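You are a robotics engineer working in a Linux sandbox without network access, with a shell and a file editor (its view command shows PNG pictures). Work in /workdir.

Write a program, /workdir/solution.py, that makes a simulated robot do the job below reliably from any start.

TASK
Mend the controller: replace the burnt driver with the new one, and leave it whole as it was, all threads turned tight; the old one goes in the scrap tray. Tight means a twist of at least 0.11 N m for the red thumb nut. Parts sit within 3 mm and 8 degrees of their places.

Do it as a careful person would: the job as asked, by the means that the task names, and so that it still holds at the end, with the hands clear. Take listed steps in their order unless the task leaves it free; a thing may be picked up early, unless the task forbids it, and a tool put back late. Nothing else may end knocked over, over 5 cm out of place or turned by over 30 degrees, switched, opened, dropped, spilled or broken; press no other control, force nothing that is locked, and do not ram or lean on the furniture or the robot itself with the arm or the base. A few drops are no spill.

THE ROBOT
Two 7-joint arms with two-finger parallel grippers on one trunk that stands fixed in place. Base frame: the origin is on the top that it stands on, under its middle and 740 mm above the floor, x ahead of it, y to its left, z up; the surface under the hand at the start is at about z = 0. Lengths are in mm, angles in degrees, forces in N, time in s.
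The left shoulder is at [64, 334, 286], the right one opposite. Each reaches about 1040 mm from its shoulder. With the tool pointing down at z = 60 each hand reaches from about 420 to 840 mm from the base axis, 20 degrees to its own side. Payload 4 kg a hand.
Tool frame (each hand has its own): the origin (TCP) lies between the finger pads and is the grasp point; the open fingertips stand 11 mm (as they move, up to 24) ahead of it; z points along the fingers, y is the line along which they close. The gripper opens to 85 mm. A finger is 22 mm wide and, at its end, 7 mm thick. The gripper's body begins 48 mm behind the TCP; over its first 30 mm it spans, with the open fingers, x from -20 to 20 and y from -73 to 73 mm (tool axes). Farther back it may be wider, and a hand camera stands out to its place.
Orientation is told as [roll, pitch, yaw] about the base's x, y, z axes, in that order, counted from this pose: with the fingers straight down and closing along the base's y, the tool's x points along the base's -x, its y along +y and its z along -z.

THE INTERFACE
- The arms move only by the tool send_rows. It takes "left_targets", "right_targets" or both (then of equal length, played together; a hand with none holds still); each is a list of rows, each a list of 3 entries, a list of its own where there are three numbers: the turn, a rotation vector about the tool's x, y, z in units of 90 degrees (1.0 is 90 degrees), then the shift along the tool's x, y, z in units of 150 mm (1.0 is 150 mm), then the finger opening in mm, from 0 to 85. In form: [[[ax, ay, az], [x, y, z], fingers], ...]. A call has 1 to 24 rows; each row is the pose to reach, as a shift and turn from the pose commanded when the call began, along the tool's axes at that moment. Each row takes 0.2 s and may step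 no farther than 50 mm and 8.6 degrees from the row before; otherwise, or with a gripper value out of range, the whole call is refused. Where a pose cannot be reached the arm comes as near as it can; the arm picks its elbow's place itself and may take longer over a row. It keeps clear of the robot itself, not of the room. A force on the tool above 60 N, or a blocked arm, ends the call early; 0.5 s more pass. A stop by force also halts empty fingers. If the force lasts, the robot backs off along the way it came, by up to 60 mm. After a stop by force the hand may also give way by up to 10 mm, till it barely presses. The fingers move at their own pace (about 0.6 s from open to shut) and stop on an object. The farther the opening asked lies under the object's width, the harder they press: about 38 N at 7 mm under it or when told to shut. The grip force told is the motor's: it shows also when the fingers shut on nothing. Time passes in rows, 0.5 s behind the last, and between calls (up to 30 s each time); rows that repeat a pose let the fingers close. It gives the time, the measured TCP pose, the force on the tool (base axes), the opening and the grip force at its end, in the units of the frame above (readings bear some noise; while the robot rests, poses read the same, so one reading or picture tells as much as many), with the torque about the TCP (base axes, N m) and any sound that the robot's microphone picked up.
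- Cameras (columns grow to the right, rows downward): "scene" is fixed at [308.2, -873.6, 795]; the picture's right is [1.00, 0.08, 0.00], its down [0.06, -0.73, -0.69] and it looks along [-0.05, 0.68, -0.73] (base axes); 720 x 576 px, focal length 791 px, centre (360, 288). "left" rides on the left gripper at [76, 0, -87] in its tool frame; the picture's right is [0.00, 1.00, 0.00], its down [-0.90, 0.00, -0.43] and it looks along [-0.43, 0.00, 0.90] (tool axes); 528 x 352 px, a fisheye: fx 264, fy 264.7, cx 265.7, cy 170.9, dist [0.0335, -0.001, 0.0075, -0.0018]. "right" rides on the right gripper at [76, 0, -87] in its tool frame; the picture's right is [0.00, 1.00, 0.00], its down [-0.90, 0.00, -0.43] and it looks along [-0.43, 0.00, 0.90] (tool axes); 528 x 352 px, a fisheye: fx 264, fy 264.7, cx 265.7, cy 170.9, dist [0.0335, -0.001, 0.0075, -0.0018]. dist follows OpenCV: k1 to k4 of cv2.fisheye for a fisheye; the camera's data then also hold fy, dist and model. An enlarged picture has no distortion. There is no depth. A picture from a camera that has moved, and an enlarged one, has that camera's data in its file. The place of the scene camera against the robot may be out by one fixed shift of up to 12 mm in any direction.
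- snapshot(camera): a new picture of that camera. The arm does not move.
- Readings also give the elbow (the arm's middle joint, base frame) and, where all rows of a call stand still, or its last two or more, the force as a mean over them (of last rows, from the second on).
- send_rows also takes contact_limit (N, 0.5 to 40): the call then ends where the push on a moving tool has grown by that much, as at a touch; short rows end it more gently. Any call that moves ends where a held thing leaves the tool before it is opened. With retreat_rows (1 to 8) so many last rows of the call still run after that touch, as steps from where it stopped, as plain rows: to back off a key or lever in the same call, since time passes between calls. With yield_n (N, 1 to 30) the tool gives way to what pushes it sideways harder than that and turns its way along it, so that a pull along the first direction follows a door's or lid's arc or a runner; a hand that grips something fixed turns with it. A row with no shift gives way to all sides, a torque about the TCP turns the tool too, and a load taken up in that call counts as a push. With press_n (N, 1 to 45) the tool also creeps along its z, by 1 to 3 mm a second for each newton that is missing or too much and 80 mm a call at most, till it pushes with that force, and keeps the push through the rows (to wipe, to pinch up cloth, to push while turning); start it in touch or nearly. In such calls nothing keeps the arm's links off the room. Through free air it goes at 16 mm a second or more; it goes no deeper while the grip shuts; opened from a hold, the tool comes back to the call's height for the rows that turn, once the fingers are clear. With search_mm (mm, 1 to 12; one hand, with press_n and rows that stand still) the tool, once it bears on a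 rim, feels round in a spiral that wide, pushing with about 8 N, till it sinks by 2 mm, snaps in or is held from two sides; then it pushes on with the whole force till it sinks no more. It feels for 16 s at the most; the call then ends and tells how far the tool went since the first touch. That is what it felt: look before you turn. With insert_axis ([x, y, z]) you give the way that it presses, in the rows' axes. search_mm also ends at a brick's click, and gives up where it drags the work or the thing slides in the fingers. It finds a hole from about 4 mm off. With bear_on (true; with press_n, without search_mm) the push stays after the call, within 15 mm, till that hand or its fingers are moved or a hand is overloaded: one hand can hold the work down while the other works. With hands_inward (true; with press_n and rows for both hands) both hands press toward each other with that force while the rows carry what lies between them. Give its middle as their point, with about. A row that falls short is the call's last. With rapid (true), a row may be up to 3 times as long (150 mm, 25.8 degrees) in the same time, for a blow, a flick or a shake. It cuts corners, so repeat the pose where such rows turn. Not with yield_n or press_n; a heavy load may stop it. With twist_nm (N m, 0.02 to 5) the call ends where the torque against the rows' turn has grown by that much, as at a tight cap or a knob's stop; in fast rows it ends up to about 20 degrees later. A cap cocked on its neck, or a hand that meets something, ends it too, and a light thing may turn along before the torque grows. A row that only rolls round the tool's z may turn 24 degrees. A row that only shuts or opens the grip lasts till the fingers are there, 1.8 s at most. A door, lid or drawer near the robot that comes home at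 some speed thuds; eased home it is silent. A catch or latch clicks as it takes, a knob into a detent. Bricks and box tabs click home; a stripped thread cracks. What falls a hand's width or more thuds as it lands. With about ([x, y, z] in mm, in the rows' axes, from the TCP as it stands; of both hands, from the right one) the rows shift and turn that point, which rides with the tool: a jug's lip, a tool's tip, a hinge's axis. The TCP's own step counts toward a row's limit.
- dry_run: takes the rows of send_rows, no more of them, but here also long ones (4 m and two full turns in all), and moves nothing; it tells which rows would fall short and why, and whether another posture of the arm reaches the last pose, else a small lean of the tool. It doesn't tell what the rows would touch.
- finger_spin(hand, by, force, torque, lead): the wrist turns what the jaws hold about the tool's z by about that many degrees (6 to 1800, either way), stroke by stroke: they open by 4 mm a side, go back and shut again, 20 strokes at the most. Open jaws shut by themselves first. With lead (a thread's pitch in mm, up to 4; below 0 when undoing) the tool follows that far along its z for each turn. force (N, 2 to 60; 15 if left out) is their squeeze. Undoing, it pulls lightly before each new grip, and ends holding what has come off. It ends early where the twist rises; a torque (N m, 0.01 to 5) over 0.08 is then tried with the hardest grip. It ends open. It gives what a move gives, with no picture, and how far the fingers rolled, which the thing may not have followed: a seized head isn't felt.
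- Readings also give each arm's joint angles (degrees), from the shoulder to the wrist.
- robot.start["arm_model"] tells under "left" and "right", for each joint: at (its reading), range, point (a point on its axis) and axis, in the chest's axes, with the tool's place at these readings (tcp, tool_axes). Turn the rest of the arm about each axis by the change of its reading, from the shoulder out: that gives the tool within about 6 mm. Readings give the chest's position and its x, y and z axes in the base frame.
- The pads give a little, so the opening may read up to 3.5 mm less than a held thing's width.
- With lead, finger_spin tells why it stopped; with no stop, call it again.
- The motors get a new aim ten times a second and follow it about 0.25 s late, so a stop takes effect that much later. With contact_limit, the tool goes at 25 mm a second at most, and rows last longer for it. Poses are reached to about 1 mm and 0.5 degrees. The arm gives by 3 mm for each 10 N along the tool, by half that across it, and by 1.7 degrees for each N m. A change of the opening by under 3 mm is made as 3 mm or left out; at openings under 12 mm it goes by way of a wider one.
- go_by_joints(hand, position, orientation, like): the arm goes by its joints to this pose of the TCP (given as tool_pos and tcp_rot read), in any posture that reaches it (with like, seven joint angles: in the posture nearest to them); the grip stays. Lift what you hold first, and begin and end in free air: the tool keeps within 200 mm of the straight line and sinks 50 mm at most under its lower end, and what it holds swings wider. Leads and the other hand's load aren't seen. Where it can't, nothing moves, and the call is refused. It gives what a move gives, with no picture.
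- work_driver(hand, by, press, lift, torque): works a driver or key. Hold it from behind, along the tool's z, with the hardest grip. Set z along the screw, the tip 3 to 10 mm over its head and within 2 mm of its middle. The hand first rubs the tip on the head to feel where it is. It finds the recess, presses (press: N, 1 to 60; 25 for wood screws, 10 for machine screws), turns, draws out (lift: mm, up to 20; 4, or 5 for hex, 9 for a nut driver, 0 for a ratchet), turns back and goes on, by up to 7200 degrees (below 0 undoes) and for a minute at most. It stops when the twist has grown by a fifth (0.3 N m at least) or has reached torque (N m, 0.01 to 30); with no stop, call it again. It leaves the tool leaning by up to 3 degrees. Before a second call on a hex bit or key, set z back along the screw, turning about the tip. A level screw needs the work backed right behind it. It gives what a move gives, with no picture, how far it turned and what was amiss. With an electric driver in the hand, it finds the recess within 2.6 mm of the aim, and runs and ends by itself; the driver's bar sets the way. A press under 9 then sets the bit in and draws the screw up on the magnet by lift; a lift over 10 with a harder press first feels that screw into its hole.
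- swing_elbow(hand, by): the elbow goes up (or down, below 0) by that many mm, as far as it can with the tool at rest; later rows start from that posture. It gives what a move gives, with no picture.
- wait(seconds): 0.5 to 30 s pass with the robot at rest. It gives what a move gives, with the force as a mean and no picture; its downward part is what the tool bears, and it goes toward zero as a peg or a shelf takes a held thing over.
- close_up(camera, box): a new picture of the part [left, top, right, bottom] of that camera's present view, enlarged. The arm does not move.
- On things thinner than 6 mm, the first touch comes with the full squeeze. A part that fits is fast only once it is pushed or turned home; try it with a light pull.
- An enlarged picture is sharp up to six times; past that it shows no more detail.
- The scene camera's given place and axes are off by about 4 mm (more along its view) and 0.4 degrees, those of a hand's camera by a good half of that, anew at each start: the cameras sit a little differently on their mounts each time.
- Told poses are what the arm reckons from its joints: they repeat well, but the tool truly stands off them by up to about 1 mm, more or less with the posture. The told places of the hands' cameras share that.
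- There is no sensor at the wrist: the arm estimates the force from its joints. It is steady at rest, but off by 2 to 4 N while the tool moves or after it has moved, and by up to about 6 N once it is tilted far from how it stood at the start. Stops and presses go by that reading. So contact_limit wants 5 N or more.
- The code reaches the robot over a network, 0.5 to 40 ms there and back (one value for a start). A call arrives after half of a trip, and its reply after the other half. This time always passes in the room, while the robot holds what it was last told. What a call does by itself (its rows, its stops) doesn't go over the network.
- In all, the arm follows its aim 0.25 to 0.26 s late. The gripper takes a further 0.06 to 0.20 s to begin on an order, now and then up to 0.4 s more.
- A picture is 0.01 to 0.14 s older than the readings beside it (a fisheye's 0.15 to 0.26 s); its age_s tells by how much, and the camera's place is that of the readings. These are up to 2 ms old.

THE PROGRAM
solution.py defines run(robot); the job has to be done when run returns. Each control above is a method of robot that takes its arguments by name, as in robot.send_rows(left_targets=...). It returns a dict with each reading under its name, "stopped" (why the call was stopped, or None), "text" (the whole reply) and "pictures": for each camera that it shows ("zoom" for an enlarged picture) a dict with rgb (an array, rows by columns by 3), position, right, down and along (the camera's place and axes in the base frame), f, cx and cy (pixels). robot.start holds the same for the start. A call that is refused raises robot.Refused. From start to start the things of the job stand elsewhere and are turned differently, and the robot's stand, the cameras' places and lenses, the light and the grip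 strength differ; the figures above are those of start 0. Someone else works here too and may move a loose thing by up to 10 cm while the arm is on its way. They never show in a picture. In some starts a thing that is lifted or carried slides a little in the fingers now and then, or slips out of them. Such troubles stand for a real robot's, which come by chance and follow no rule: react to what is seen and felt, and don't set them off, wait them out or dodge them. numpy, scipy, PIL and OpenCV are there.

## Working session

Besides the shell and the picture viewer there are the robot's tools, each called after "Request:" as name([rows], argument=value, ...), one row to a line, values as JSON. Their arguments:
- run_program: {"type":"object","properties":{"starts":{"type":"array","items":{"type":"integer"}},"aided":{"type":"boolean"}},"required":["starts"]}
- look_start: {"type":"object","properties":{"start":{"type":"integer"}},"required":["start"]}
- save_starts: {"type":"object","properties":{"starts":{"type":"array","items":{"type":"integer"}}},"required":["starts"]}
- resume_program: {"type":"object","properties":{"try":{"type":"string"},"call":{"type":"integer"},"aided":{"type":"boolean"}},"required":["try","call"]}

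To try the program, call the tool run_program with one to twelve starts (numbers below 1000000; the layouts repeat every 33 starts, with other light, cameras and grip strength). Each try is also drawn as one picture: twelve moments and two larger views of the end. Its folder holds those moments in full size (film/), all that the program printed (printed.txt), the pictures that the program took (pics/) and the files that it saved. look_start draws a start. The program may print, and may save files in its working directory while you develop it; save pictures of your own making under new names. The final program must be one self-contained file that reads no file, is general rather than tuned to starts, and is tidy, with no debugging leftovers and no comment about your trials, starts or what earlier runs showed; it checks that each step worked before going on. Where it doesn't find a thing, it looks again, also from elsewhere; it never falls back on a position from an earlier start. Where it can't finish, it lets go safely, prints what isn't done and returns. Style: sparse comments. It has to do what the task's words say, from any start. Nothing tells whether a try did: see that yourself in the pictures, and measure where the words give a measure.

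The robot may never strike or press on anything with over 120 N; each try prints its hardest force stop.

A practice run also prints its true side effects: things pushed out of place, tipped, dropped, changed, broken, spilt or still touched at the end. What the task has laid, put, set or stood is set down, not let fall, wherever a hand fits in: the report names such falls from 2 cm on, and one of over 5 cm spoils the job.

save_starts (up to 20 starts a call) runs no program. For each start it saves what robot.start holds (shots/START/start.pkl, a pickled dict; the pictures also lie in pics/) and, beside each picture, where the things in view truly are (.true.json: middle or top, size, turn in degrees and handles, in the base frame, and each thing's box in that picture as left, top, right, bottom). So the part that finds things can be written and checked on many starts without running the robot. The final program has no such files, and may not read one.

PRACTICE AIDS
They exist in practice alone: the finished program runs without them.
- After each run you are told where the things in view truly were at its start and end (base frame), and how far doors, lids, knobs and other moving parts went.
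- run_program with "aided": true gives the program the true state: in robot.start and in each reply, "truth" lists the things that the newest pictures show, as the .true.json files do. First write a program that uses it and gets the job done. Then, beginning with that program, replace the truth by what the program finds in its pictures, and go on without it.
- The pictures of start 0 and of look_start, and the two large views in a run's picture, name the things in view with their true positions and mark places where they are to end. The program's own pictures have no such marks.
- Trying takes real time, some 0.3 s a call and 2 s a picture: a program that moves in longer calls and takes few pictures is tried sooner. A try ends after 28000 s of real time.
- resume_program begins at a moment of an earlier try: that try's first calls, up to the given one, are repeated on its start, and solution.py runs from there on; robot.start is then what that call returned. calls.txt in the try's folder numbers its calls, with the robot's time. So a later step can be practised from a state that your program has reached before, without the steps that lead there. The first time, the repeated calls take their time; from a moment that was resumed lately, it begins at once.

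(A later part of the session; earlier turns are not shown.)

```bash
cd /workdir; cat src/9_job.py
```

```text
STROKE_ROW = 22.5
STROKE_OPENING, TIGHTENING_GRIP = 29, 12
AIMS = np.array([(0, 0), (0, 0), (1, 0), (-1, 0), (0, 1), (0, -1)])


class Job(Rescue):
    """The steps of the repair. Each looks at how things stand, so it can be tried again."""

    def __init__(self, robot):
        super().__init__(robot)
        self.socket_x = self.hood_yaw = None
        self.slid = np.zeros(3)

    def survey(self):
        for arm in self.arms:
            arm.line(arm.frame_at(np.r_[arm.stance[:2], max(arm.stance[2], REST_HEIGHT), arm.stance[3], 0]))
            arm.settle()
        room, scene = self.room, self.scene_view()
        views = [self.hand_view(arm) for arm in self.arms]
        for _ in range(4):
            leaflet, score = match(views + [scene], LEAFLET_PATTERN, (150, 0, 0), 700, range(0, 360, 4), 8)
            if score > 0.4:
                room.leaflet = leaflet
                break
            views.append(self.scout(room.cells[~room.table & (length(room.cells - (150, 0, 0)) < 450)]))
        room.place_walls()
        wanted = (self.controller, self.tray, self.spare)
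        for thing in wanted:
            thing.frame = self.spot(thing, views + [scene], 750)
        for thing in wanted:
            if thing.frame is None:
                self.locate(thing)
        self.refine_survey(scene)
        self.hood_yaw = self.controller.frame.yaw
        self.hood.frame = self.hood_seat()
        for nut in self.nuts:
            nut.frame = self.nut_seat(nut)

    def refine_survey(self, scene):
        """A hand's camera is better placed than the scene's, and tells by how much that one is out."""
        room, controller = self.room, self.controller
        view = self.scout(controller.frame(lattice((-110, 0, 110), (-110, 0, 110), 0)))
        near, far = (self.spot(controller, [one], 60) for one in (view, scene))
        controller.frame = near or controller.frame
        if near and far and apart(near, far) < 30:
            self.scene_shift += near.p - far.p
            scene.camera = scene.camera.shifted(near.p - far.p)
        if room.leaflet:
            yaws = room.leaflet.yaw + np.arange(-4, 5, 2)
            room.leaflet, _ = match([view, scene], LEAFLET_PATTERN, room.leaflet.p, 40, yaws)

    def hood_seat(self):
        """The hood goes back the way round that it came off."""
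        frame = self.controller.frame
        return level(*frame.p[:2], HOOD_SEAT, self.hood_yaw + wrap(frame.yaw - self.hood_yaw, 180))

    def nut_seat(self, nut):
        return self.hood_seat() @ level(nut.stud_x, 0, NUT_SEAT - HOOD_SEAT)

    def socket(self):
        return self.controller.frame @ level(self.socket_x, 0, DRIVER_SEAT)

    def stroke_room(self, arm, nut, seat):
        """The middle yaw and the half angle of the longest stroke that the arm can make, and its worth."""
        toward = bearing(seat.p - arm.shoulder) + 180
        for half in (67.5, 45, 33, 22.5):
            swept = np.linspace(-half, half, 9)
            yaws = toward + np.arange(half - 150, 151 - half, 10)
            places = lattice(*seat.p, np.add.outer(yaws, swept).ravel())
            stances, swings = holding_stances(places, (*nut.handle, 0, 0)), np.tile(0.8 * np.abs(swept) + 10, len(yaws))
            room = self.room.clearance(arm, stances, STROKE_OPENING, lean=2.5, swing=swings).reshape(-1, 9).min(1)
            room = np.minimum(room, self.rate(arm, nut, stances[4::9]))
            scores = np.minimum(room, 18) - np.abs(yaws - toward) / 20 - 100 * (room < 2)
            if scores.max() > -50:
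                return yaws[scores.argmax()], half, half / 3 + scores.max()
        return toward, 0, -np.inf

    def choose_stroke(self, nut, seat):
        choices = []
        for arm in self.arms:
            yaw, half, worth = self.stroke_room(arm, nut, seat)
            grip = np.array([*nut.handle, yaw - seat.yaw, 0])
            cramped = 8 * ramp(length(seat.p[:2] - arm.shoulder[:2]), 330, 230)
            effort = self.effort(arm, holding_stances(place_of(seat), grip))[0]
            choices.append((worth - cramped - effort / 2, arm, grip, half))
        worth, *choice = max(choices, key=lambda choice: choice[0])
        if np.isinf(worth):
            raise Trouble("neither hand has room to turn a thumb nut")
        return choice

    def stroke(self, arm, axis, half, rise, squeeze, **options):
        """Lets go of a nut, turns back, grips it and turns it from -half to half while it rises."""
        def sweep_to(begin, end, z_begin, z_end):
            n = int(max(np.ceil(abs(end - begin) / STROKE_ROW - 0.05), 1))
            steps = np.linspace((z_begin, begin), (z_end, end), n + 1)[1:]
            return [axis @ level(0, 0, z, turn) for z, turn in steps]

        now = axis.inverse() @ arm.frame
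        axis = arm.frame @ level(0, 0, -now.p[2], -now.yaw)
        back = sweep_to(now.yaw, -half, now.p[2], 0)
        forth = sweep_to(-half, half, 0, rise)
        frames = [arm.frame] + back + [back[-1]] * 2
        orders = [STROKE_OPENING] * (len(frames) - 1) + [squeeze]
        if options:
            return arm.send(frames, orders) or arm.send(forth, **options)
        return arm.send(frames + forth, orders + [squeeze] * len(forth))

    def centred(self, arm, nut, axis):
        """Opens the fingers and gives the axis for the next strokes, where the nut is seen to be."""
        # After letting go, the arm springs back to its aim only once it moves.
        arm.send([arm.frame, arm.frame.shifted(UP), arm.frame], [STROKE_OPENING] * 3)
        arm.settle(0.3)
        nut.frame = level(*axis.p[:2], nut.frame.p[2], nut.frame.yaw)
        if not self.measure(nut, arm, doubt=6) or apart(nut.frame, axis) > 6:
            arm.rise(HOVER)
            raise Trouble("a thumb nut is no longer between the fingers")
        axis = Frame(nut.frame(nut.handle), axis.R)
        arm.line(axis @ level(0, 0, 0, (axis.inverse() @ arm.frame).yaw))
        return axis

    def holds_fast(self, arm, nut, force):
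        """Tries to lift a gripped nut; tells whether its thread keeps it down."""
        height = arm.frame.p[2]
        return arm.rise(12, 1.5, contact_limit=force) and arm.grips(nut) and arm.frame.p[2] < height + 4

    def unscrew(self, nut):
        if not nut.fitted:
            return
        self.make_room()
        nut.frame = level(*self.nut_seat(nut).p[:2], nut.frame.p[2])
        arm, grip, half = self.approach(nut, lambda: self.choose_stroke(nut, nut.frame))
        self.go_down_to(arm, nut, grip)
        axis, height, turns = arm.frame, nut.frame.p[2] - NUT_SEAT, half / 180
        for count in range(1, int(13 / turns)):
            rise = np.clip(THREAD_LENGTH + 0.3 - height, 0, THREAD_PITCH * turns)
            self.stroke(arm, axis, half, rise, TIGHTENING_GRIP if count < 3 else nut.squeeze)
            height += THREAD_PITCH * turns
            axis, nut.frame = axis.shifted(rise * UP), nut.frame.shifted(rise * UP)
            if height > THREAD_LENGTH + 0.3 and arm.grips(nut):
                gripped = arm.frame
                if not arm.rise(12, 1.5, contact_limit=7) and arm.grips(nut):
                    arm.load, nut.held = nut, Frame(-np.array(nut.handle))
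                    return self.put_aside(arm)
                arm.fingers(STROKE_OPENING)
                arm.line(gripped)
            if count * turns % 1.5 < turns or not arm.grips(nut):
                axis = self.centred(arm, nut, axis)
        arm.fingers(nut.opening)
        raise Trouble("a thumb nut does not come off")

    def grip_hood(self):
        hood = self.hood
        hood.frame = self.hood_seat()
        arm, grip, _ = self.approach(hood, lambda: self.choose_grip(hood, None))
        self.controller.frame = hood.frame.shifted(-HOOD_SEAT * UP)
        self.go_down_to(arm, hood, grip)
        self.grasp(arm, hood)
        return arm

    def slide(self, shift):
        """Draws the controller over the table by its hood."""
        arm = self.grip_hood()
        start = arm.frame
        arm.line(start.shifted(shift), 4, contact_limit=25)
        motion = level(*(arm.frame.p - start.p)[:2])
        self.let_go(arm, self.hood.frame)
        self.carry_fitted(motion)
        self.controller.frame, self.slid = motion @ self.controller.frame, self.slid + motion.p

    def make_room(self):
        """Slides the controller a little if it stands where a nut cannot be turned."""
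        def worth(shift):
            return min(max(self.stroke_room(arm, nut, self.nut_seat(nut).shifted(shift))[2] for arm in self.arms)
                       for nut in self.nuts) - length(shift) / 2

        if np.isinf(worth(0 * UP)):
            outline = self.controller.frame(lattice(np.linspace(-78, 78, 5), (-42, 0, 42), 0))
            shifts = [far * heading(angle) for far in (35, 50, 70) for angle in range(0, 360, 30)]
            shifts = [shift for shift in shifts if self.room.bareness(outline + shift, self.controller).min() > 8]
            if shifts:
                self.slide(max(shifts, key=worth))

    def slide_back(self):
        if length(self.slid) > 20:
            self.slide(-self.slid * (1 - 12 / length(self.slid)))

    def take_off_hood(self):
        self.controller.pattern = HOODED_PATTERN
        if self.hood.fitted:
            arm = self.grip_hood()
            self.lift(arm)
            self.put_aside(arm)
        self.controller.pattern = OPEN_PATTERN

    def look_at_controller(self, arms, tours, yaws=()):
        for _ in range(5):
            arm, (stance,) = self.viewpoints(arms, self.controller.frame.p, tours, yaws)
            self.move(arm, stance, None if arm.load else 85)
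            # Only the open controller shows which way round it stands.
            if self.measure(self.controller, arm, either_way=self.socket_x is None):
                return arm
            arm.failed.append(stance)
            self.locate(self.controller, arm)
        raise Trouble("the controller cannot be made out")

    def find_burnt(self):
        arm = self.look_at_controller(self.arms, [[(45, 0)]])
        sinks = [self.controller.frame(lattice(x + np.linspace(-6, 6, 9), (-2, 2.5, 7), 40)) for x in SOCKETS_X]
        view = arm.picture(np.vstack(sinks), border=30)
        purple = np.array([votes([view], "purple", sink).mean() for sink in sinks])
        if np.sort(purple)[1] - purple.min() < 0.5:
            raise Trouble("no driver looks burnt")
        self.socket_x = SOCKETS_X[purple.argmin()]

    def tray_goals(self):
        return dict.fromkeys(self.arms, turned_places(self.tray.frame(lattice((-20, 0, 20), 0, 4)), 30))

    def pull_burnt(self):
        burnt, controller = self.burnt, self.controller
        for _ in range(5):
            burnt.frame = self.socket()
            arm, grip, _ = self.choose_grip(burnt, self.tray_goals())
            self.hover(arm, holding_stances(place_of(burnt.frame), grip)[0], burnt.opening)
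            if not self.measure(controller, arm, doubt=-15):
                self.locate(controller, arm)
            elif apart(self.socket(), burnt.frame) < 6:
                burnt.frame = self.socket()
                self.go_down_to(arm, burnt, grip)
                self.grasp(arm, burnt)
                self.lift(arm)
                controller.filled.remove(self.socket_x)
                return arm
        raise Trouble("the controller cannot be made out")

    def take_burnt(self):
        if self.socket_x in self.controller.filled:
            return self.pull_burnt()
        if self.burnt.astray:
            self.seek(self.burnt)
            return self.pick_fallen(self.burnt, self.tray_goals())
        return self.fetch(self.burnt, self.tray_goals())

    def scrap_burnt(self):
        burnt, arm = self.burnt, self.take_burnt()
        for _ in range(6):
            places = self.tray_goals()[arm]
            stances = holding_stances(places, stance_of(burnt.held.inverse()))
            room = self.rate(arm, burnt, stances)
            if room.max() <= 0:
                self.put_aside(arm, self.takers(burnt, self.tray_goals()))
                arm = self.take_burnt()
                continue
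            best = (np.minimum(room, 15) - self.effort(arm, stances) - 100 * (room <= 0)).argmax()
            self.hover(arm, stances[best], height=TRAVEL_HEIGHT - stances[best, 2])
            expected = self.tray.frame
            self.locate(self.tray, arm)
            if apart(self.tray.frame, expected) < 10:
                return self.set_down(arm, level(*places[best]).shifted(self.tray.frame.p - expected.p))
        raise Trouble("the scrap tray cannot be reached")

    def bring_over(self, arm, stance, height, doubt):
        """Carries the load over its place on the controller, following that if it has moved."""
        for _ in range(5):
            expected = stance()
            self.hover(arm, expected, height=height)
            if not self.measure(self.controller, arm, doubt):
                self.find_again(self.controller, arm)
            elif length(stance()[:2] - expected[:2]) < 6:
                return self.measure_held(arm)
        raise Trouble("the controller cannot be made out")

    def touch_socket(self, arm, aim):
        """Sets the driver's pins on the socket, until one picture shows both in line."""
        for start in (7, 2, 2, 2):
            if self.lower(arm, self.socket() @ level(*aim, PIN_LENGTH), start, force=5, beyond=8) < -4:
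                return
            self.measure_both(arm, self.socket()(lattice((-34, 34), (-24, 42), 0)), DRIVER_SEAT + PIN_LENGTH)
            if np.abs((self.socket().inverse() @ arm.frame @ self.spare.held).p[:2] - aim).max() < 0.45:
                return

    def fit_spare(self):
        spare, controller = self.spare, self.controller
        arm = self.fetch(spare, dict.fromkeys(self.arms, place_of(self.socket())))
        self.bring_over(arm, lambda: self.holding_at(arm, self.socket()), 50, -15)
        arm.line(arm.frame_at(self.holding_at(arm, self.socket())).shifted(26 * UP))
        arm.rise(-13, 5, contact_limit=8)
        for aim in AIMS * 0.8:
            self.touch_socket(arm, aim)
            arm.rise(-PIN_LENGTH - 18, 1.5, contact_limit=27)
            self.check_hold(arm)
            if "snap" in arm.reply["text"]:
                break
            arm.rise(3)
        else:
            arm.rise(30)
            raise Trouble("the new driver does not go in")
        controller.filled.append(self.socket_x)
        self.let_go(arm, self.socket())
        self.measure(controller, arm, doubt=-15)

    def put_on_hood(self):
        hood = self.hood
        arm = self.fetch(hood, dict.fromkeys(self.arms, place_of(self.hood_seat())))
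        known = self.controller.frame
        self.look_at_controller([arm], [[(35, -115)], [(35, 115)]], [self.holding_at(arm, self.hood_seat())[3]])
        if apart(known, self.controller.frame) < 9 and abs(wrap(known.yaw - self.controller.frame.yaw)) < 3:
            self.controller.frame = known
        self.hover(arm, self.holding_at(arm, self.hood_seat()), height=60)
        self.measure_both(arm, (arm.frame @ hood.held)(hood.box(10)))
        short = self.lower(arm, self.hood_seat().shifted(18 * UP), start=38, force=7, beyond=0, step=5)
        for aim in AIMS * 1.5 if short < 3 else ():
            self.measure_both(arm, (arm.frame @ hood.held)(hood.box(15)))
            if self.lower(arm, self.hood_seat() @ level(*aim), start=17, force=8) < 2.5:
                self.controller.pattern = HOODED_PATTERN
                return self.let_go(arm, self.hood_seat())
            arm.line(arm.frame.shifted((HOOD_SEAT + 18 - (arm.frame @ hood.held).p[2]) * UP))
        arm.rise(50)
        raise Trouble("the hood does not go on")

    def start_nut(self, arm, nut):
        """Turns a nut onto its stud under a light push, and keeps hold of it until it stands a light pull."""
        def stance():
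            seat = self.nut_seat(nut)
            return np.r_[seat(nut.handle), self.stroke_room(arm, nut, seat)[0], 0]

        for aim in AIMS * 1.5:
            self.bring_over(arm, stance, 30, 0)
            nut.held = Frame(nut.held.p)
            start = level(*self.find_stud(arm, self.nut_seat(nut)) + (*aim, THREAD_LENGTH), arm.stance[3])
            self.lower(arm, start, start=9, force=5)
            for stir, turns in ((0, range(7, 29, 7)), (1.2, range(3, 43, 3))):
                stirred = [stir * heading(10 * turn) * (turn < turns[-1]) for turn in turns]
                arm.send([arm.frame @ level(*shift, -turn) for shift, turn in zip(stirred, turns)], press_n=5)
                self.check_hold(arm)
                if (arm.frame @ nut.held).p[2] < start.p[2] + 1:
                    break
            if self.holds_fast(arm, nut, 5):
                nut.frame, nut.held, arm.load = start, None, None
                return
        raise Trouble("a thumb nut does not go over its stud")

    def screw_on(self, nut):
        self.make_room()
        if not nut.fitted:
            arm = self.choose_stroke(nut, self.nut_seat(nut))[0]
            self.fetch(nut, {arm: turned_places(self.nut_seat(nut).p)})
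            self.start_nut(arm, nut)
        else:
            arm, grip, _ = self.approach(nut, lambda: self.choose_stroke(nut, nut.frame))
            self.go_down_to(arm, nut, grip)
        yaw, half, _ = self.stroke_room(arm, nut, nut.frame)
        axis = self.centred(arm, nut, arm.frame_at(np.r_[nut.frame(nut.handle), yaw, 0]))
        turns, stops = max(half, STROKE_ROW) / 180, 0
        for count in range(1, int(9 / turns)):
            rise = -np.clip(nut.frame.p[2] - NUT_SEAT, 0, THREAD_PITCH * turns)
            stops = stops + 1 if self.stroke(arm, axis, -180 * turns, rise, TIGHTENING_GRIP, twist_nm=0.25) else 0
            if stops < 2:
                axis, nut.frame = axis.shifted(rise * UP), nut.frame.shifted(rise * UP)
            if count * turns % 1.5 < turns or stops or not arm.grips(nut):
                axis = self.centred(arm, nut, axis)
            if stops >= 2 and nut.frame.p[2] < NUT_SEAT + 1.2 and self.nip_up(arm, nut, axis):
                arm.fingers(nut.opening)
                return arm.rise(HOVER)
            if stops >= 5:
                break
        arm.fingers(nut.opening)
        arm.rise(HOVER)
        self.unscrew(nut)
        raise Trouble("a thumb nut does not run down its thread")

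    def nip_up(self, arm, nut, axis):
        """Twists a seated nut until the fingers slip, and lets go without easing back; tells whether it is tight."""
        begin = axis @ level(0, 0, 0, STROKE_ROW)
        arm.send(arm.spaced([begin, begin @ level(0, 0, 0, -8)]))
        idle = arm.read("wrist_torque")[2]
        arm.fingers(TIGHTENING_GRIP)
        twists = []
        for _ in range(5):
            arm.send([arm.frame @ level(0, 0, 0, -turn) for turn in (3.5, 7)])
            twists.append(arm.read("wrist_torque")[2] - idle)
        tight = arm.grips(nut) and sorted(twists)[-2] > TIGHT
        arm.fingers(STROKE_OPENING)
        return tight

    def withdraw(self):
        work = np.array([(*thing.frame.p, 90) for thing in self.things if thing.frame] or [(0, 0, 0, 0)])
        for arm in sorted(self.arms, key=lambda arm: arm.frame.p[2]):
            self.rest(arm, work)

    def steps(self):
        first, second = self.nuts
        return [("find the parts", self.survey),
                ("take off the first thumb nut", lambda: self.unscrew(first)),
                ("take off the second thumb nut", lambda: self.unscrew(second)),
                ("take off the hood", self.take_off_hood),
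                ("find the burnt driver", self.find_burnt),
                ("put the burnt driver in the scrap tray", self.scrap_burnt),
                ("fit the new driver", self.fit_spare),
                ("put the hood back", self.put_on_hood),
                ("tighten the second thumb nut", lambda: self.screw_on(second)),
                ("tighten the first thumb nut", lambda: self.screw_on(first)),
                ("slide the controller back", self.slide_back),
                ("take the hands away", self.withdraw)]

    def tidy_up(self):
        """After trouble: sets down what is held and picks up what has fallen."""
        for arm in self.arms:
            self.check_hold(arm)
            if arm.load:
                self.put_aside(arm)
        for thing in self.things:
            if thing.astray and thing is not self.burnt:
                self.retrieve(thing)

    def attempt(self, name, step):
        for arm in self.arms:
            arm.failed = []
        for _ in range(6):
            try:
                self.tidy_up()
                step()
                return True
            except (Trouble, self.robot.Refused) as trouble:
                print(f"{name}: {trouble}")
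        return False

    def give_up(self):
        """Eases any load down where it is, lets go and takes the hands away."""
        try:
            for arm in self.arms:
                if arm.load:
                    while arm.frame.p[2] > 5 and not arm.rise(-min(arm.frame.p[2] - 4, 70), 3, contact_limit=8):
                        pass
                    self.let_go(arm, arm.frame @ arm.load.held)
                elif arm.read("finger_force") > 5:
                    arm.fingers(min(arm.read("opening") + 12, 85))
            self.withdraw()
        except (Trouble, self.robot.Refused) as trouble:
            print(f"letting go: {trouble}")


def run(robot):
    job = Job(robot)
    steps = job.steps()
    while steps and job.attempt(*steps[0]):
        steps.pop(0)
    if steps:
        job.give_up()
    print("Not done: " + "; ".join(name for name, _ in steps) if steps else "The controller is mended.")
```

```bash
cd /workdir; cat src/1_basics.py src/6_sight.py src/8_rescue.py
```

```text
"""Mend the controller: open it, swap the burnt driver for the new one, close it again.

Lengths are in mm, angles in degrees. A hand's frame has its origin between the
fingertips and its z pointing back up the fingers; a part's has it under its middle.
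"""
import copy
import itertools
import time

import cv2
import numpy as np
from scipy.spatial.transform import Rotation

UP = np.array([0.0, 0.0, 1.0])
TOOL_AXES = np.diag([-1.0, 1.0, -1.0])
TCP = np.array([0.0, 0.0, 20.0])

# The controller, with its front toward -y.
STUD_X = 56.0
SOCKETS_X = (-32.0, 0.0, 32.0)
HOOD_SEAT, DRIVER_SEAT, NUT_SEAT = 16.0, 23.0, 56.0
THREAD_PITCH, THREAD_LENGTH, PIN_LENGTH = 0.8, 4.7, 5.8
TIGHT = 0.11


class Trouble(Exception):
    """A step did not work out."""


def spin(rotvec):
    return Rotation.from_rotvec(rotvec, degrees=True).as_matrix()


def rotvec_of(matrix):
    return Rotation.from_matrix(matrix).as_rotvec(degrees=True)


def wrap(angle, period=360):
    return (angle + period / 2) % period - period / 2


def length(v):
    return np.linalg.norm(v, axis=-1)


def bearing(v):
    return np.degrees(np.arctan2(v[..., 1], v[..., 0]))


def heading(angle):
    a = np.radians(angle)
    return np.stack([np.cos(a), np.sin(a), 0 * a], -1)


def ramp(value, low, high):
    return np.clip((value - low) / (high - low), 0, 1)


def lattice(*axes):
    return np.array(list(itertools.product(*map(np.atleast_1d, axes))), float)


def drum(x, y, zs, radius, n=24):
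    ring = radius * heading(np.arange(n) * 360 / n)
    return np.vstack([ring + (x, y, z) for z in np.atleast_1d(zs)])


class Frame:
    """A place and orientation; calling it maps its own points outward."""

    def __init__(self, p, R=np.eye(3)):
        self.p, self.R = np.array(p, float), np.array(R, float)

    def __call__(self, points):
        return np.asarray(points, float) @ self.R.T + self.p

    def __matmul__(self, other):
        return Frame(self(other.p), self.R @ other.R)

    def inverse(self):
        return Frame(-self.p @ self.R, self.R.T)

    def shifted(self, by):
        return Frame(self.p + by, self.R)

    @property
    def yaw(self):
        return float(bearing(self.R[:, 0]))

    @property
    def tilt(self):
        return float(np.degrees(np.arccos(np.clip(self.R[2, 2], -1, 1))))


def level(x, y, z=0.0, yaw=0.0):
    return Frame((x, y, z), spin(yaw * UP))


def apart(a, b):
    return float(length(a.p[:2] - b.p[:2]))
class Sight:
    """Finds things: roughly from afar, and exactly from near with a hand's camera."""

    def __init__(self, robot):
        self.robot = robot
        self.arms = [Arm(robot, "left"), Arm(robot, "right")]
        self.controller, self.hood, self.tray = Controller(), Hood(), Tray()
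        self.nuts = [Nut(-STUD_X), Nut(STUD_X)]
        self.spare, self.burnt = Driver("new driver", "purple"), Driver("burnt driver", "dark")
        self.things = [self.controller, self.hood, self.tray, self.spare, self.burnt, *self.nuts]
        self.room = Room(self.arms, self.things)
        self.scene_shift = np.zeros(3)

    def scene_view(self):
        view = View(self.robot.snapshot(camera="scene")["pictures"]["scene"])
        view.camera = view.camera.shifted(self.scene_shift)
        self.room.mask_robot(view).balance(floor_grid((200, 0), 300, 10))
        self.room.note(view)
        return view

    def hand_view(self, arm):
        view = self.room.mask_robot(arm.picture(), arm)
        if arm.load:
            view.hide((arm.frame @ arm.load.held)(arm.load.box(4)))
        if self.room.table.any():
            view.balance(self.room.cells[self.room.table][::3])
            arm.cast = view.cast
        self.room.note(view)
        return view

    def calibrate(self, arm):
        """Places a hand's camera by where it sees the finger pads."""
        parts = finger_parts(arm.fingers(22))
        view = arm.picture(arm.frame(lattice(-11, (-23, 23), (-4, 31))), border=14)
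        view.clear[:] = 1
        fits = [fit(view, parts, arm.frame @ Frame(start), (3, 3, 4, 0, 0, 0), (2.5, 1.5, 1, 0.6, 0.4))
                for start in lattice((-2.5, 2.5), (-3, 0, 3), 0)]
        frame, share = max(fits, key=lambda result: result[1])
        if share > 0.75:
            arm.mount, arm.calibrated = frame.inverse() @ view.camera, True

    def lookalikes(self, thing):
        """What else might be taken for the thing, as convex bodies."""
        bodies = [frame(thing.box(5)) for frame in thing.decoys]
        if self.room.leaflet and thing.pattern is not CLOSED_PATTERN:
            bodies.append(self.room.leaflet(LEAFLET_FACE))
        for other in self.things:
            if thing.colour and other.colour == thing.colour and other is not thing and other.frame and not other.held:
                bodies.append(other.frame(other.box(2)))
        if isinstance(thing, Driver) and self.controller.pattern is OPEN_PATTERN:
            bodies += [self.controller.frame(thing.box(3) + (x, 0, DRIVER_SEAT)) for x in self.controller.filled]
        return bodies

    def spot(self, thing, views, span, least=0.5):
        """The thing's rough frame within span of its last place, or None."""
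        last, others = thing.frame or level(150, 0), self.lookalikes(thing)
        if thing.pattern:
            turn = thing.period / 2 if span > 40 else 16
            views = [view.without(others) for view in views]
            found, score = match(views, thing.pattern, last.p, span, last.yaw + np.arange(-turn, turn + 1, 8))
            if thing.pattern is not OPEN_PATTERN:
                found = level(*found.p, last.yaw + wrap(found.yaw - last.yaw, 180))
            return found if score > least and self.room.on_table(found.p, -30) else None
        places = []
        for view in views:
            for place, area in blobs(view, thing.colour, last.p[2] + thing.middle[2]):
                pixel = tuple(view.project(place))
                sized = (90 if thing.astray else 130) < area < 900
                if sized and length(place[:2] - last.p[:2]) < span and self.room.on_table(place):
                    if all(cv2.pointPolygonTest(view.outline(body), pixel, False) < 0 for body in others):
                        places.append(level(*place[:2], last.p[2], last.yaw))
            if places:
                return min(places, key=lambda frame: apart(frame, last))
        return None

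    def measure(self, thing, arm, doubt=15, either_way=False):
        """Measures a thing that stands near its last place; tells whether it does."""
        view = arm.picture(thing.frame(thing.box() * (1, 1, 0.9) + np.sign(thing.box()) * (doubt, doubt, 0)))
        if arm.load:
            view.hide((arm.frame @ arm.load.held)(arm.load.box(2)))
        guesses = [thing.frame]
        if rough := self.spot(thing, [view], 40, least=0.2):
            turned = [rough @ level(0, 0, 0, turn) for turn in range(0, 360, 20)]
            guesses += turned if isinstance(thing, Driver) else round_about(rough, 4)
        if either_way:
            guesses += [guess @ level(0, 0, 0, 180) for guess in guesses]
        freedom = (5, 5, 1.5, 0.3, 0.3, 10) if thing.pattern else (5, 5, 0.05, 0, 0, 10)
        frame, share = best_fit(view, thing, guesses, freedom)
        if share > thing.likeness:
            thing.frame = level(*frame.p[:2], thing.frame.p[2], frame.yaw if thing.period else thing.frame.yaw)
        return share > thing.likeness

    def measure_held(self, arm, resting_at=None, view=None):
        """Measures how the load sits in the fingers; tells whether that could be seen.

        One picture hardly shows depth, so either the load rests at a known height or it may only have sagged.
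        """
        thing = arm.load
        guess, freedom = arm.frame @ thing.held, (0.5, 0.4, 4, 0.3, 1.5, 1)
        if resting_at is not None:
            guess, freedom = guess.shifted((resting_at - guess.p[2]) * UP), (3, 1, 0.05, 0.3, 0.5, 1)
        if thing is self.hood:
            freedom = (3, 1, 4, 0.5, 4, 1)
        view = view or arm.picture(guess(thing.box(6)))
        frame, share = fit(view, thing.parts_in(view, guess), guess,
                           np.kron(np.eye(2), arm.frame.R) * freedom, (6, 4, 2.5, 1.5, 0.8, 0.6))
        if share > 0.55:
            thing.held = arm.frame.inverse() @ frame
        return share > 0.55

    def find_stud(self, arm, seat):
        """A stud hardly shows against the hood, but the dark gap round it does."""
        view = arm.picture(seat(lattice((-15, 15), (-15, 15), 0)))
        hole, score = sweep([view], STUD_GAP_PATTERN, seat.p, 6, 0.2, [arm.frame.yaw])
        return hole.p if score > 0.3 else seat.p

    def measure_both(self, arm, points, resting_at=None):
        """Measures the load and the controller in one picture, so that the arm's own errors drop out."""
        controller, view = self.controller, arm.picture(points)
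        self.measure_held(arm, resting_at, view)
        view.hide((arm.frame @ arm.load.held)(arm.load.box(1.5)))
        frame, share = best_fit(view, controller, round_about(controller.frame, 4),
                                (2, 2, 0.3, 0, 0, 0.7), (2.5, 1.5, 0.8, 0.6), enough=0.6)
        if share > 0.25:
            controller.frame = level(*frame.p[:2], 0, frame.yaw)
PITCH_RANGE = (-42, 50)
FINGERTIPS = lattice((-11, 11), 0, -4)
# Half the hood's width as it lies, the point to grip, the squeeze, and the roll that tips it over.
HOOD_ON_SIDE, HOOD_ON_BACK = (20, (0, 0, 43), 34, 57), (28, (0, -27, 32), 0, 72)


class Rescue(Hands):
    """Picks up a part that has fallen, however it lies, and stands it upright on bare table."""

    def inspect(self, thing):
        """Looks from above and from aslant to find how high the thing lies, then how it is turned; tells if it can."""
        rough, views, sightings = thing.frame, [], []
        across = (rough.yaw - 90, rough.yaw + 90) if thing is self.hood else ()
        arm, stances = self.viewpoints(self.arms, rough.p, [[(55 if across else 76, 0), (-45, 0)]], across)
        for stance in stances:
            self.hover(arm, stance, 85, height=0)
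            view = arm.picture(np.vstack([level(*rough.p[:2], z, rough.yaw)(thing.box(12)) for z in (0, 56)]))
            views.append(self.room.mask_robot(view, arm).without(self.lookalikes(thing)))
        for z in range(0, 64, 8):
            thing.frame = level(*rough.p[:2], z, rough.yaw)
            above, aslant = (self.spot(thing, [view], 60, least=0.2) for view in views)
            if above:
                sightings.append((apart(above, aslant) if aslant else 12 + z, above))
        frame = sightings and lie_of(thing, views, min(sightings, key=lambda one: one[0])[1])
        thing.frame = frame or rough
        if not frame:
            arm.failed.append(stances[0])
        return bool(frame)

    def seek(self, thing):
        """Finds a fallen thing, passing over what only looks like it."""
        last, thing.decoys = level(*thing.frame.p[:2], 0, thing.frame.yaw), []
        for _ in range(4):
            thing.frame = last
            self.locate(thing, min(self.arms, key=lambda arm: apart(arm.frame, last)))
            if self.inspect(thing):
                return
            thing.decoys.append(thing.frame)
        thing.frame = last
        raise Trouble(f"the {thing.name} cannot be made out")

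    def pick_fallen(self, thing, goals=None):
        """Grips a thing as it lies, so that it will be set down more upright unless it is bound for goals."""
        choices = []
        for arm in self.arms:
            useless = self.onward(arm, thing, self.grips(thing), goals).max() <= 0
            for stance, pitch in tipped_grips(thing):
                room = self.rate(arm, thing, stance[None])[0]
                if pitch == stance[4] or room > 4 and goals is None:
                    cost = self.effort(arm, stance[None])[0] / 3 + 15 * useless + 25 * (pitch == stance[4])
                    choices.append((min(room, 18) - cost, arm, stance, pitch))
        _, arm, stance, pitch = max(choices, key=lambda choice: choice[0])
        width = np.ptp(thing.frame(thing.corners) @ heading(stance[3] + 90))
        self.hover(arm, stance, min(width + 16, 85), height=1.5 * thing.size[2] + 15)
        self.descend(arm, thing, stance, thing.size[2] + 9)
        self.grasp(arm, thing, min(width, thing.size[1]) - 5)
        self.lift(arm)
        # From here on the load counts as upright at the final pitch, with its foot at the lowest point.
        upright = Frame(thing.held(thing.middle), spin((0, -pitch, 0)))
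        lowest = upright.inverse()(np.vstack([thing.held(thing.corners), FINGERTIPS]))[:, 2].min()
        thing.held = upright @ Frame(lowest * UP)
        return arm

    def choose_roll(self, hood, half, point, roll):
        """An arm, the frame of the lying hood with y the way that it will tip, the grip and a place for that."""
        middle, choices = hood.frame(20 * UP), []
        yaws = hood.frame.yaw + np.array([0, 180])
        yaws = yaws[heading(yaws + 90) @ hood.frame.R[:, 2] < 0.5]
        for arm, yaw, side in itertools.product(self.arms, yaws, (1, -1)):
            lying, grip = level(*middle - (48 - half) * UP, yaw), (*point, 90 - 90 * side, 0)
            stance = holding_stances(place_of(lying), grip)
            places, cost = self.bare_places(arm, hood)
            places = holding_stances(places, (0, half - 48, 0, 0, 0))[:, :4]
            rolled = holding_stances(places, (*tipping(half, roll)(point), *grip[3:]))
            rolled = np.column_stack([rolled, np.full(len(places), -side * roll)])
            room = np.minimum(self.rate(arm, hood, holding_stances(places, grip)), self.rate(arm, hood, stance, 15))
            room = np.minimum(room, self.room.clearance(arm, rolled, 56, lean=2.5, beside=hood))
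            scores = np.minimum(room, 20) - cost / 3 - self.effort(arm, stance) / 3 - 100 * (room <= 0)
            choices.append((scores.max(), arm, lying, stance[0], level(*places[scores.argmax()])))
        score, *choice = max(choices, key=lambda choice: choice[0])
        if score < -70:
            raise Trouble("there is no room to turn the hood over")
        return choice

    def roll_over(self, hood):
        """Takes the hood to bare table and tips it over an edge: from its back to its side, or from that upright."""
        half, point, squeeze, roll = HOOD_ON_BACK if hood.frame.tilt > 135 else HOOD_ON_SIDE
        arm, lying, stance, place = self.choose_roll(hood, half, point, roll)
        self.hover(arm, stance, squeeze + 32)
        self.descend(arm, hood, stance, 26)
        self.grasp(arm, hood, squeeze)
        hood.held = arm.frame.inverse() @ lying
        self.rest_on(arm, place)
        start = arm.frame.shifted(2 * UP)
        for angles in np.split(np.linspace(0, roll, 15), 3):
            arm.send([place @ tipping(half, angle) @ place.inverse() @ start for angle in angles])
        arm.fingers(56)
        hood.frame, hood.held, arm.load = place @ level(0, 48), None, None
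        arm.line(arm.frame.shifted(34 * place.R[:, 1]), 4)
        arm.rise(70)
        arm.line(Frame(arm.frame.p, start.R))

    def retrieve(self, thing):
        flips = [(arm, lattice(0, 0, 12, yaw, PITCH_RANGE)) for arm in self.arms for yaw in (0, 180)]
        for _ in range(8):
            self.seek(thing)
            frame = thing.frame
            others = [other for other in self.things if other is not thing and other.frame]
            free = not any(other.covers(frame.p) or thing.covers(other.frame.p) for other in others)
            if free and frame.tilt < 4 and frame.p[2] < 5:
                thing.frame, thing.astray, thing.decoys = level(*frame.p[:2], 0, frame.yaw), False, []
                return
            if thing is self.hood and frame.tilt > 50:
                self.roll_over(thing)
            else:
                self.put_aside(self.pick_fallen(thing), flips if frame.tilt > 35 else None)
        raise Trouble(f"the {thing.name} cannot be stood up again")


def tipping(half, angle):
    return level(0, half) @ Frame((0, 0, 0), spin((-angle, 0, 0))) @ level(0, -half)


def lie_of(thing, views, place):
    """Tries every way that a thing can lie at a place; gives the best frame, or None if none fits."""
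    lies = [(tip, 0) for tip in thing.tips] + [(tip, 6) for tip in thing.leans if place.p[2] > 0 or thing.pattern]
    below = views[0].at_height(views[0].project(place(thing.middle)), thing.middle[2])
    results = []
    for (tip, lean), yaw in itertools.product(lies, thing.yaws):
        R = spin((place.yaw + yaw) * UP) @ Rotation.from_euler("xyz", tip, degrees=True).as_matrix()
        frame = Frame((place(thing.middle) if lean else below) - R @ thing.middle, R)
        lowest = frame(thing.corners)[:, 2].min()
        frame = frame if lean and lowest > 0 else frame.shifted(-lowest * UP)
        for view in views * 2 if thing.pattern else ():
            frame, _ = fit(view, thing.parts_in(view, frame), frame, (5, 5, lean, lean, lean, 5), (10, 6))
        first, share = fit(views[0], thing.parts_in(views[0], frame), frame, (4, 4, 0.05, lean, lean, 10))
        second, more = fit(views[1], thing.parts_in(views[1], first), first, (0.5, 0.5, 3, lean, lean, 2))
        score = share + more + thing.evidence(views[0], first) + thing.evidence(views[1], second) - lean / 40
        frame = second if lean else first
        results.append((score + min(frame(thing.corners)[:, 2].min(), 0) / 8, share, frame))
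    score, share, frame = max(results, key=lambda result: result[0])
    return frame if score > 1.3 and share > 0.4 else None


def tipped_grips(thing):
    """Stances that grip a thing as it lies, each with a pitch of the hand at which it can rest again."""
    frame = thing.frame
    centre, floor = frame(thing.middle), max(frame(thing.corners)[:, 2].min(), 0)
    across = heading(np.array(thing.grip_axes)) @ frame.R.T
    for axis in across[np.abs(across[:, 2]) < np.abs(across[:, 2]).min() + 0.1]:
        yaw = bearing(axis) - 90
        tipped = np.degrees(np.arctan2(frame.R[:, 2] @ heading(yaw), frame.R[2, 2]))
        for turn in (0, -tipped, tipped) if abs(tipped) > 170 else (0, tipped):
            pitch = np.clip(turn if abs(turn) < 30 else turn * 0.56, *PITCH_RANGE)
            sine, cosine = np.sin(np.radians(pitch)), np.cos(np.radians(pitch))
            x, y, z = centre - 4.5 * sine * heading(yaw) - 4 * cosine * UP
            lowest = floor + 1.2 + 4 * cosine + 11 * abs(sine)
            final = np.clip(pitch - turn, *PITCH_RANGE)
            top = (spin((final - pitch) * heading(yaw + 90)) @ frame.R)[2]
            if turn == 0 or top[2] > 0.7 or (spin(thing.tips)[:, 2] @ top).max() > 0.93:
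                yield np.array([x, y, max(z, lowest), yaw, pitch]), final
```

```bash
cd /workdir; cat src/7_hands.py
```

```text
HOVER = 36.0


def place_of(frame):
    return np.array([*frame.p, frame.yaw])


def holding_stances(places, grips):
    """The hand's stances for grips (stances in a thing's frame) on it at places (x, y, z, yaw)."""
    places, grips = np.atleast_2d(places), np.atleast_2d(grips)
    out = grips[:, :1] * heading(places[:, 3]) + grips[:, 1:2] * heading(places[:, 3] + 90) + grips[:, 2:3] * UP
    return np.column_stack([places[:, :3] + out, places[:, 3] + grips[:, 3], 0 * places[:, 3] + grips[:, 4]])


def turned_places(points, step=15):
    return np.array([(*point, yaw) for point in np.atleast_2d(points) for yaw in range(0, 360, step)])


class Hands(Sight):
    """Moves the arms about, picks things up and sets them down."""

    def travel(self, arm, goal, order=None):
        goal = np.array(goal, float)
        order = arm.order if order is None else order
        opening = max(order, arm.read("opening"))
        for _ in range(4):
            target = arm.frame_at(goal)
            if apart(arm.frame, target) < 12 and length(rotvec_of(target.R @ arm.frame.R.T)) < 12:
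                stopped = arm.line(target, order=order)
            else:
                stopped = self.follow(arm, self.room.route(arm, goal, opening), order)
            self.check_hold(arm)
            if length(arm.read("wrist_force")) > 18 or "force" in (stopped or ""):
                arm.rise(HOVER)
                break
            arm.raise_elbow(10 if stopped else 22)
            arm.settle(0.3)
            leeway = 3 if goal[2] < TRAVEL_HEIGHT else 12
            if length(arm.frame.p - target.p) < leeway and length(rotvec_of(target.R @ arm.frame.R.T)) < 2:
                return
        raise Trouble(f"the {arm.side} arm does not get there")

    def follow(self, arm, path, order):
        """Plays a route in pieces, so that the elbow can be raised between them."""
        turning = np.abs(np.diff(arm.polar(np.vstack([arm.stance, path])), axis=0) * (1, 0, 0, 1, 1.5)).max(1).sum()
        pieces = int(max(np.ceil(turning / 70), np.ceil(len(path) / 24)))
        for k, piece in enumerate(np.array_split(path, pieces)):
            if k:
                arm.raise_elbow()
            frames = arm.spaced([arm.frame_at(stance) for stance in piece])
            for first in range(0, len(frames), 24):
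                part = frames[first:first + 24]
                high = np.maximum.accumulate([frame.p[2] > TRAVEL_HEIGHT - 5 for frame in part])
                if stopped := arm.send(part, [order if clear else arm.order for clear in high]):
                    return stopped
            arm.settle(0.3)
        return None

    def rest(self, arm, taken):
        """Puts an arm up where it is clear of these spheres, without passing a wall or the camera's post."""
        now = arm.polar(arm.stance)
        turns = np.arange(-150, 151, 10)
        polars = np.array([now] + [(turn, radius, REST_HEIGHT, np.clip(now[3], -140, 140), 0)
                                   for turn in turns for radius in (260, 350, 440, 530)])
        stances = arm.unpolar(polars)
        hand, links, _ = arm.balls_at(stances, 85)
        room = self.room.clearance(arm, stances, 85, others=True)
        gap = np.minimum(gap_between(links, taken), 100)
        scores = gap_between(hand, taken) + gap + 6 * np.minimum(np.minimum(room, gap), 30)
        scores -= 0.6 * np.abs(polars[:, 0] - now[0]) + 0.1 * np.abs(polars[:, 1] - 350) + 1000 * (room < 0)
        for barred in turns[self.room.clearance(arm, stances[1:], 85).reshape(len(turns), -1).max(1) < 5]:
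            scores -= 400 * ((polars[:, 0] - barred) * (now[0] - barred) < 0)
        scores[0] += 45 if now[2] > REST_HEIGHT - 20 else -np.inf
        for _ in range(5):
            try:
                if scores.argmax():
                    self.travel(arm, stances[scores.argmax()])
                return
            except Trouble:
                scores -= 1000 * (np.abs(polars[:, 0] - polars[scores.argmax(), 0]) < 35)
        raise Trouble(f"the {arm.side} arm cannot get out of the way")

    def move(self, arm, goal, order=None):
        """Travels to a stance, after sending the other arm away from the route and the work."""
        way = arm.unpolar(np.linspace(arm.polar(arm.stance), arm.polar(goal), 10))
        way[:, 2] = np.maximum(way[:, 2], TRAVEL_HEIGHT)
        work = [(*thing.frame.p[:2], z, 90) for thing in self.things if thing.frame for z in (150, 350)]
        self.rest(self.room.partner(arm), np.vstack([*arm.balls_at(way, 85)[2], *work]))
        if not arm.calibrated and not arm.load and arm.frame.p[2] > TRAVEL_HEIGHT - 15:
            self.calibrate(arm)
        self.travel(arm, goal, order)

    def effort(self, arm, stances):
        """About how many seconds it takes to get there."""
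        change = np.abs(arm.polar(stances) - arm.polar(arm.stance))
        partner_at_work = self.room.partner(arm).frame.p[2] < REST_HEIGHT - 20
        return change[:, 0] / 30 + change[:, 3] / 25 + length(change[:, 1:3]) / 180 + 6 * partner_at_work

    def scout(self, points):
        """Takes a hand's camera to where it sees most of these points."""
        points = points[::len(points) // 80 + 1]
        choices = []
        for arm in [arm for arm in self.arms if arm.load] or self.arms:
            stances, shares = self.room.lookouts(arm, points)
            if len(stances):
                scores = shares - 0.012 * self.effort(arm, stances)
                choices.append((scores.max(), arm, stances[scores.argmax()]))
        if not choices:
            raise Trouble("no hand can get a view there")
        _, arm, stance = max(choices, key=lambda choice: choice[0])
        self.move(arm, stance)
        return self.hand_view(arm)

    def viewpoints(self, arms, point, tours, yaws=()):
        """An arm and the stances of one tour, a list of offsets from the point along the hand's axes."""
        choices = []
        for arm, tour in itertools.product(arms, tours):
            stances = [holding_stances(turned_places(point * (1, 1, 0)), (*xy, TRAVEL_HEIGHT, 0, 0)) for xy in tour]
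            room = np.min([self.room.clearance(arm, one, 85, arm.load, lean=5) for one in stances], 0)
            cost = self.effort(arm, stances[0]) + 15 * sum(map(arm.has_failed, stances))
            cost += np.min([np.abs(wrap(stances[0][:, 3] - yaw)) for yaw in yaws] or [0], 0) / 12
            choices += zip(np.minimum(room, 22) - cost, itertools.repeat(arm), zip(*stances))
        return max(choices, key=lambda choice: choice[0])[1:]

    def locate(self, thing, arm=None):
        """Looks for a thing round its last place, then from elsewhere, then all over the table."""
        room = self.room
        room.seen[:] = False
        if arm and arm.frame.p[2] < TRAVEL_HEIGHT - 5:
            self.travel(arm, np.r_[arm.stance[:2], TRAVEL_HEIGHT, arm.stance[3:]])
        views = ([self.hand_view(arm)] if arm else []) + [self.scene_view()]
        centre = (thing.frame or self.controller.frame or level(200, 0)).p * (1, 1, 0)
        for span in (150, 150, 300, 300, 450, 450, 600, 600) if thing.frame else (350, 350, 450, 450, 600, 600):
            if found := self.spot(thing, views, span + 100 * (not thing.astray) if thing.frame else 750):
                thing.frame = found
                return
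            near = length(room.cells - centre) < span
            unseen = [cell for cell in room.cells[near & ~room.seen][::5] if room.on_table(cell, 20)]
            views = [self.scout(np.vstack(unseen + [room.cells[near][::60]]))]
        raise Trouble(f"the {thing.name} is nowhere to be seen")

    def rate(self, arm, thing, stances, slack=0):
        """The room for working at these stances, coming from above."""
        beside = thing if stances[:, 2].max() < 30 else None
        lifted = np.column_stack([stances[:, :2], np.full(len(stances), TRAVEL_HEIGHT), stances[:, 3:]])
        low = self.room.clearance(arm, stances, thing.opening, thing, lean=2.5, beside=beside, slack=slack)
        high = self.room.clearance(arm, lifted, thing.opening, thing, slack=slack)
        return np.minimum(low, high) - 30 * arm.has_failed(stances)

    def grips(self, thing, pitches=(0,), yaws=None):
        x, y, z = thing.handle
        return np.array([(x, y, z + 0.13 * abs(pitch), yaw, pitch)
                         for yaw in yaws or thing.grip_yaws for pitch in pitches])

    def onward(self, arm, thing, grips, goals):
        """For each grip, the most room that it leaves at any of the goals for this arm."""
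        if goals is None:
            return np.full(len(grips), np.inf)
        if arm not in goals:
            return np.full(len(grips), -np.inf)
        return np.array([self.rate(arm, thing, holding_stances(goals[arm], grip)).max() for grip in grips])

    def choose_grip(self, thing, goals):
        """An arm and a grip for the thing, and whether they also serve at its goal."""
        loose = thing.frame.p[2] < 8
        yaws = range(0, 360, 90) if loose and isinstance(thing, Driver) else None
        leaning = self.grips(thing, range(-24, 25, 3) if loose else range(-6, 7, 2), yaws)
        for grips, ends, slack in ((self.grips(thing), goals, 0), *((leaning, None, slack) for slack in (0, 7, 15))):
            stances = holding_stances(place_of(thing.frame), grips)
            choices = []
            for arm in self.arms:
                room = np.minimum(self.rate(arm, thing, stances, slack), self.onward(arm, thing, grips, ends))
                scores = np.minimum(room, 18) - self.effort(arm, stances) - 0.8 * np.abs(grips[:, 4])
                choices += [(score, arm, grip) for score, grip, gap in zip(scores, grips, room) if gap > 0]
            if choices:
                return *max(choices, key=lambda choice: choice[0])[1:], ends is goals
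        raise Trouble(f"neither hand can get at the {thing.name}")

    def hover(self, arm, stance, order=None, height=HOVER):
        try:
            self.move(arm, stance + (0, 0, height, 0, 0), order)
        except Trouble:
            arm.failed.append(stance)
            raise

    def approach(self, thing, choose):
        """Brings an open hand over the thing, until it is seen to be right under it."""
        for _ in range(7):
            arm, grip, *more = choose()
            expected, stance = thing.frame, holding_stances(place_of(thing.frame), grip)[0]
            self.hover(arm, stance, thing.opening)
            if not self.measure(thing, arm):
                self.find_again(thing, arm)
                if apart(thing.frame, expected) < 12:
                    arm.failed.append(stance)
                    if not thing.fitted:
                        thing.astray = True
                        break
            elif apart(thing.frame, expected) < 6 and abs(wrap(thing.frame.yaw - expected.yaw)) < 8:
                return arm, grip, *more
        raise Trouble(f"the {thing.name} cannot be made out")

    def find_again(self, thing, arm):
        sought, before = self.controller if thing.fitted else thing, self.controller.frame
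        self.locate(sought, arm)
        self.carry_fitted(self.controller.frame @ before.inverse())

    def carry_fitted(self, motion):
        """What sits on the controller moves with it."""
        for thing in self.things:
            if thing.fitted:
                thing.frame = motion @ thing.frame

    def descend(self, arm, thing, stance, start):
        target = arm.frame_at(stance)
        stopped = arm.line(target.shifted(start * UP)) or arm.line(target, 4, contact_limit=9)
        if arm.frame.p[2] > target.p[2] + 2:
            arm.failed.append(stance)
            arm.rise(HOVER)
            raise Trouble(f"the fingers {'met something at' if stopped else 'do not reach'} the {thing.name}")

    def go_down_to(self, arm, thing, grip):
        self.descend(arm, thing, holding_stances(place_of(thing.frame), grip)[0], thing.size[2] - grip[2] + 9)

    def grasp(self, arm, thing, squeeze=None):
        opening = arm.order
        arm.fingers(thing.squeeze if squeeze is None else squeeze)
        if not arm.grips(thing):
            arm.fingers(opening)
            arm.rise(HOVER)
            raise Trouble(f"the fingers missed the {thing.name}")
        arm.load, thing.held = thing, arm.frame.inverse() @ thing.frame
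        if thing is not self.burnt and not thing.astray:
            self.measure_held(arm, resting_at=thing.frame.p[2])

    def check_hold(self, arm):
        thing = arm.load
        if thing and not arm.grips(thing):
            fallen = arm.frame @ thing.held
            thing.frame, thing.held, thing.astray, arm.load = level(*fallen.p[:2], 0, fallen.yaw), None, True, None
            raise Trouble(f"the {thing.name} slipped out")

    def fetch(self, thing, goals):
        """Gets the thing into a hand that can take it to one of the goals, by way of the table if need be."""
        for _ in range(4):
            arm, grip, serves = self.approach(thing, lambda: self.choose_grip(thing, goals))
            self.go_down_to(arm, thing, grip)
            self.grasp(arm, thing)
            self.lift(arm)
            if serves:
                return arm
            self.put_aside(arm, self.takers(thing, goals))
        raise Trouble(f"the {thing.name} cannot be brought to its place")

    def lift(self, arm):
        thing = arm.load
        if thing.frame.p[2] > 8 and arm.rise(24, 3, contact_limit=30) and arm.grips(thing):
            self.let_go(arm, thing.frame)
            raise Trouble(f"the {thing.name} does not come loose")
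        self.check_hold(arm)

    def bare_places(self, arm, thing):
        """Places (x, y, z, yaw) in the arm's reach where the thing can stand, and how inconvenient each is."""
        points = self.room.cells[::3, ::3].reshape(-1, 3)
        points = points[(self.room.bareness(points, thing) > 40) & (np.abs(arm.radius(points) - 475) < 260)]
        points = points[np.argsort(length(points - self.controller.frame.p))]
        places = turned_places(np.vstack([points[:300], points[300::4]]), 20).reshape(-1, 4)
        spare = np.min([self.room.bareness(places[:, :3] + x * heading(places[:, 3]), thing) - radius
                        for x, radius in thing.footprint], 0)
        if not (spare > 0).any():
            raise Trouble(f"there is no room for the {thing.name}")
        cost = length(places[:, :3] - self.controller.frame.p) / 15 - np.minimum(spare, 20) / 2.5
        for foot in (0, *(one.shoulder[:2] for one in self.arms)):
            cost += 10 * ramp(length(places[:, :2] - foot), 240, 140)
        return places[spare > 0], cost[spare > 0]

    def takers(self, thing, goals):
        """The arms and grips with which the thing can be taken on to the goals."""
        grips = self.grips(thing)
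        return [(arm, [grip]) for arm in self.arms
                for grip in grips[self.onward(arm, thing, grips, goals) > 0][::len(grips) // 4 or 1]]

    def put_aside(self, arm, takers=None):
        """Sets the load down on bare table; with takers, where one of them has room for all its grips."""
        thing = arm.load
        self.scene_view()
        places, cost = self.bare_places(arm, thing)
        stances = holding_stances(places, stance_of(thing.held.inverse()))
        room = self.rate(arm, thing, stances)
        if takers is not None:
            rooms = [np.min([self.rate(taker, thing, holding_stances(places, grip)) for grip in grips], 0)
                     for taker, grips in takers]
            room = np.minimum(room, np.max(rooms or [0 * room], 0))
        if room.max() <= 0:
            raise Trouble(f"there is no room for the {thing.name}")
        best = np.where(room > 0, np.minimum(room, 20) - cost - self.effort(arm, stances), -np.inf).argmax()
        self.set_down(arm, level(*places[best]))

    def holding_at(self, arm, frame):
        """The hand's stance that puts its load at this frame."""
        return stance_of(frame @ arm.load.held.inverse())

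    def lower(self, arm, frame, start=12.0, force=6.0, beyond=4.0, step=1.5):
        """Eases the load down to a frame until it bears; gives how far above that it stopped."""
        target = arm.frame_at(self.holding_at(arm, frame))
        arm.line(target.shifted(start * UP))
        self.check_hold(arm)
        arm.line(target.shifted(-beyond * UP), step, contact_limit=force)
        self.check_hold(arm)
        return arm.measured().p[2] - target.p[2]

    def rest_on(self, arm, frame):
        stance = self.holding_at(arm, frame)
        self.hover(arm, stance, height=16)
        sag = arm.load.size[2] - arm.load.handle[2]
        if not -6 < self.lower(arm, frame, beyond=10) < sag + 6:
            arm.failed.append(stance)
            arm.rise(HOVER)
            raise Trouble(f"the {arm.load.name} finds no footing there")

    def set_down(self, arm, frame):
        self.rest_on(arm, frame)
        self.let_go(arm, frame)

    def let_go(self, arm, frame):
        thing = arm.load
        arm.fingers(max(thing.opening, arm.read("opening") + 12))
        thing.frame, thing.held, arm.load = frame, None, None
        arm.rise(HOVER, 18)
        arm.settle()
```

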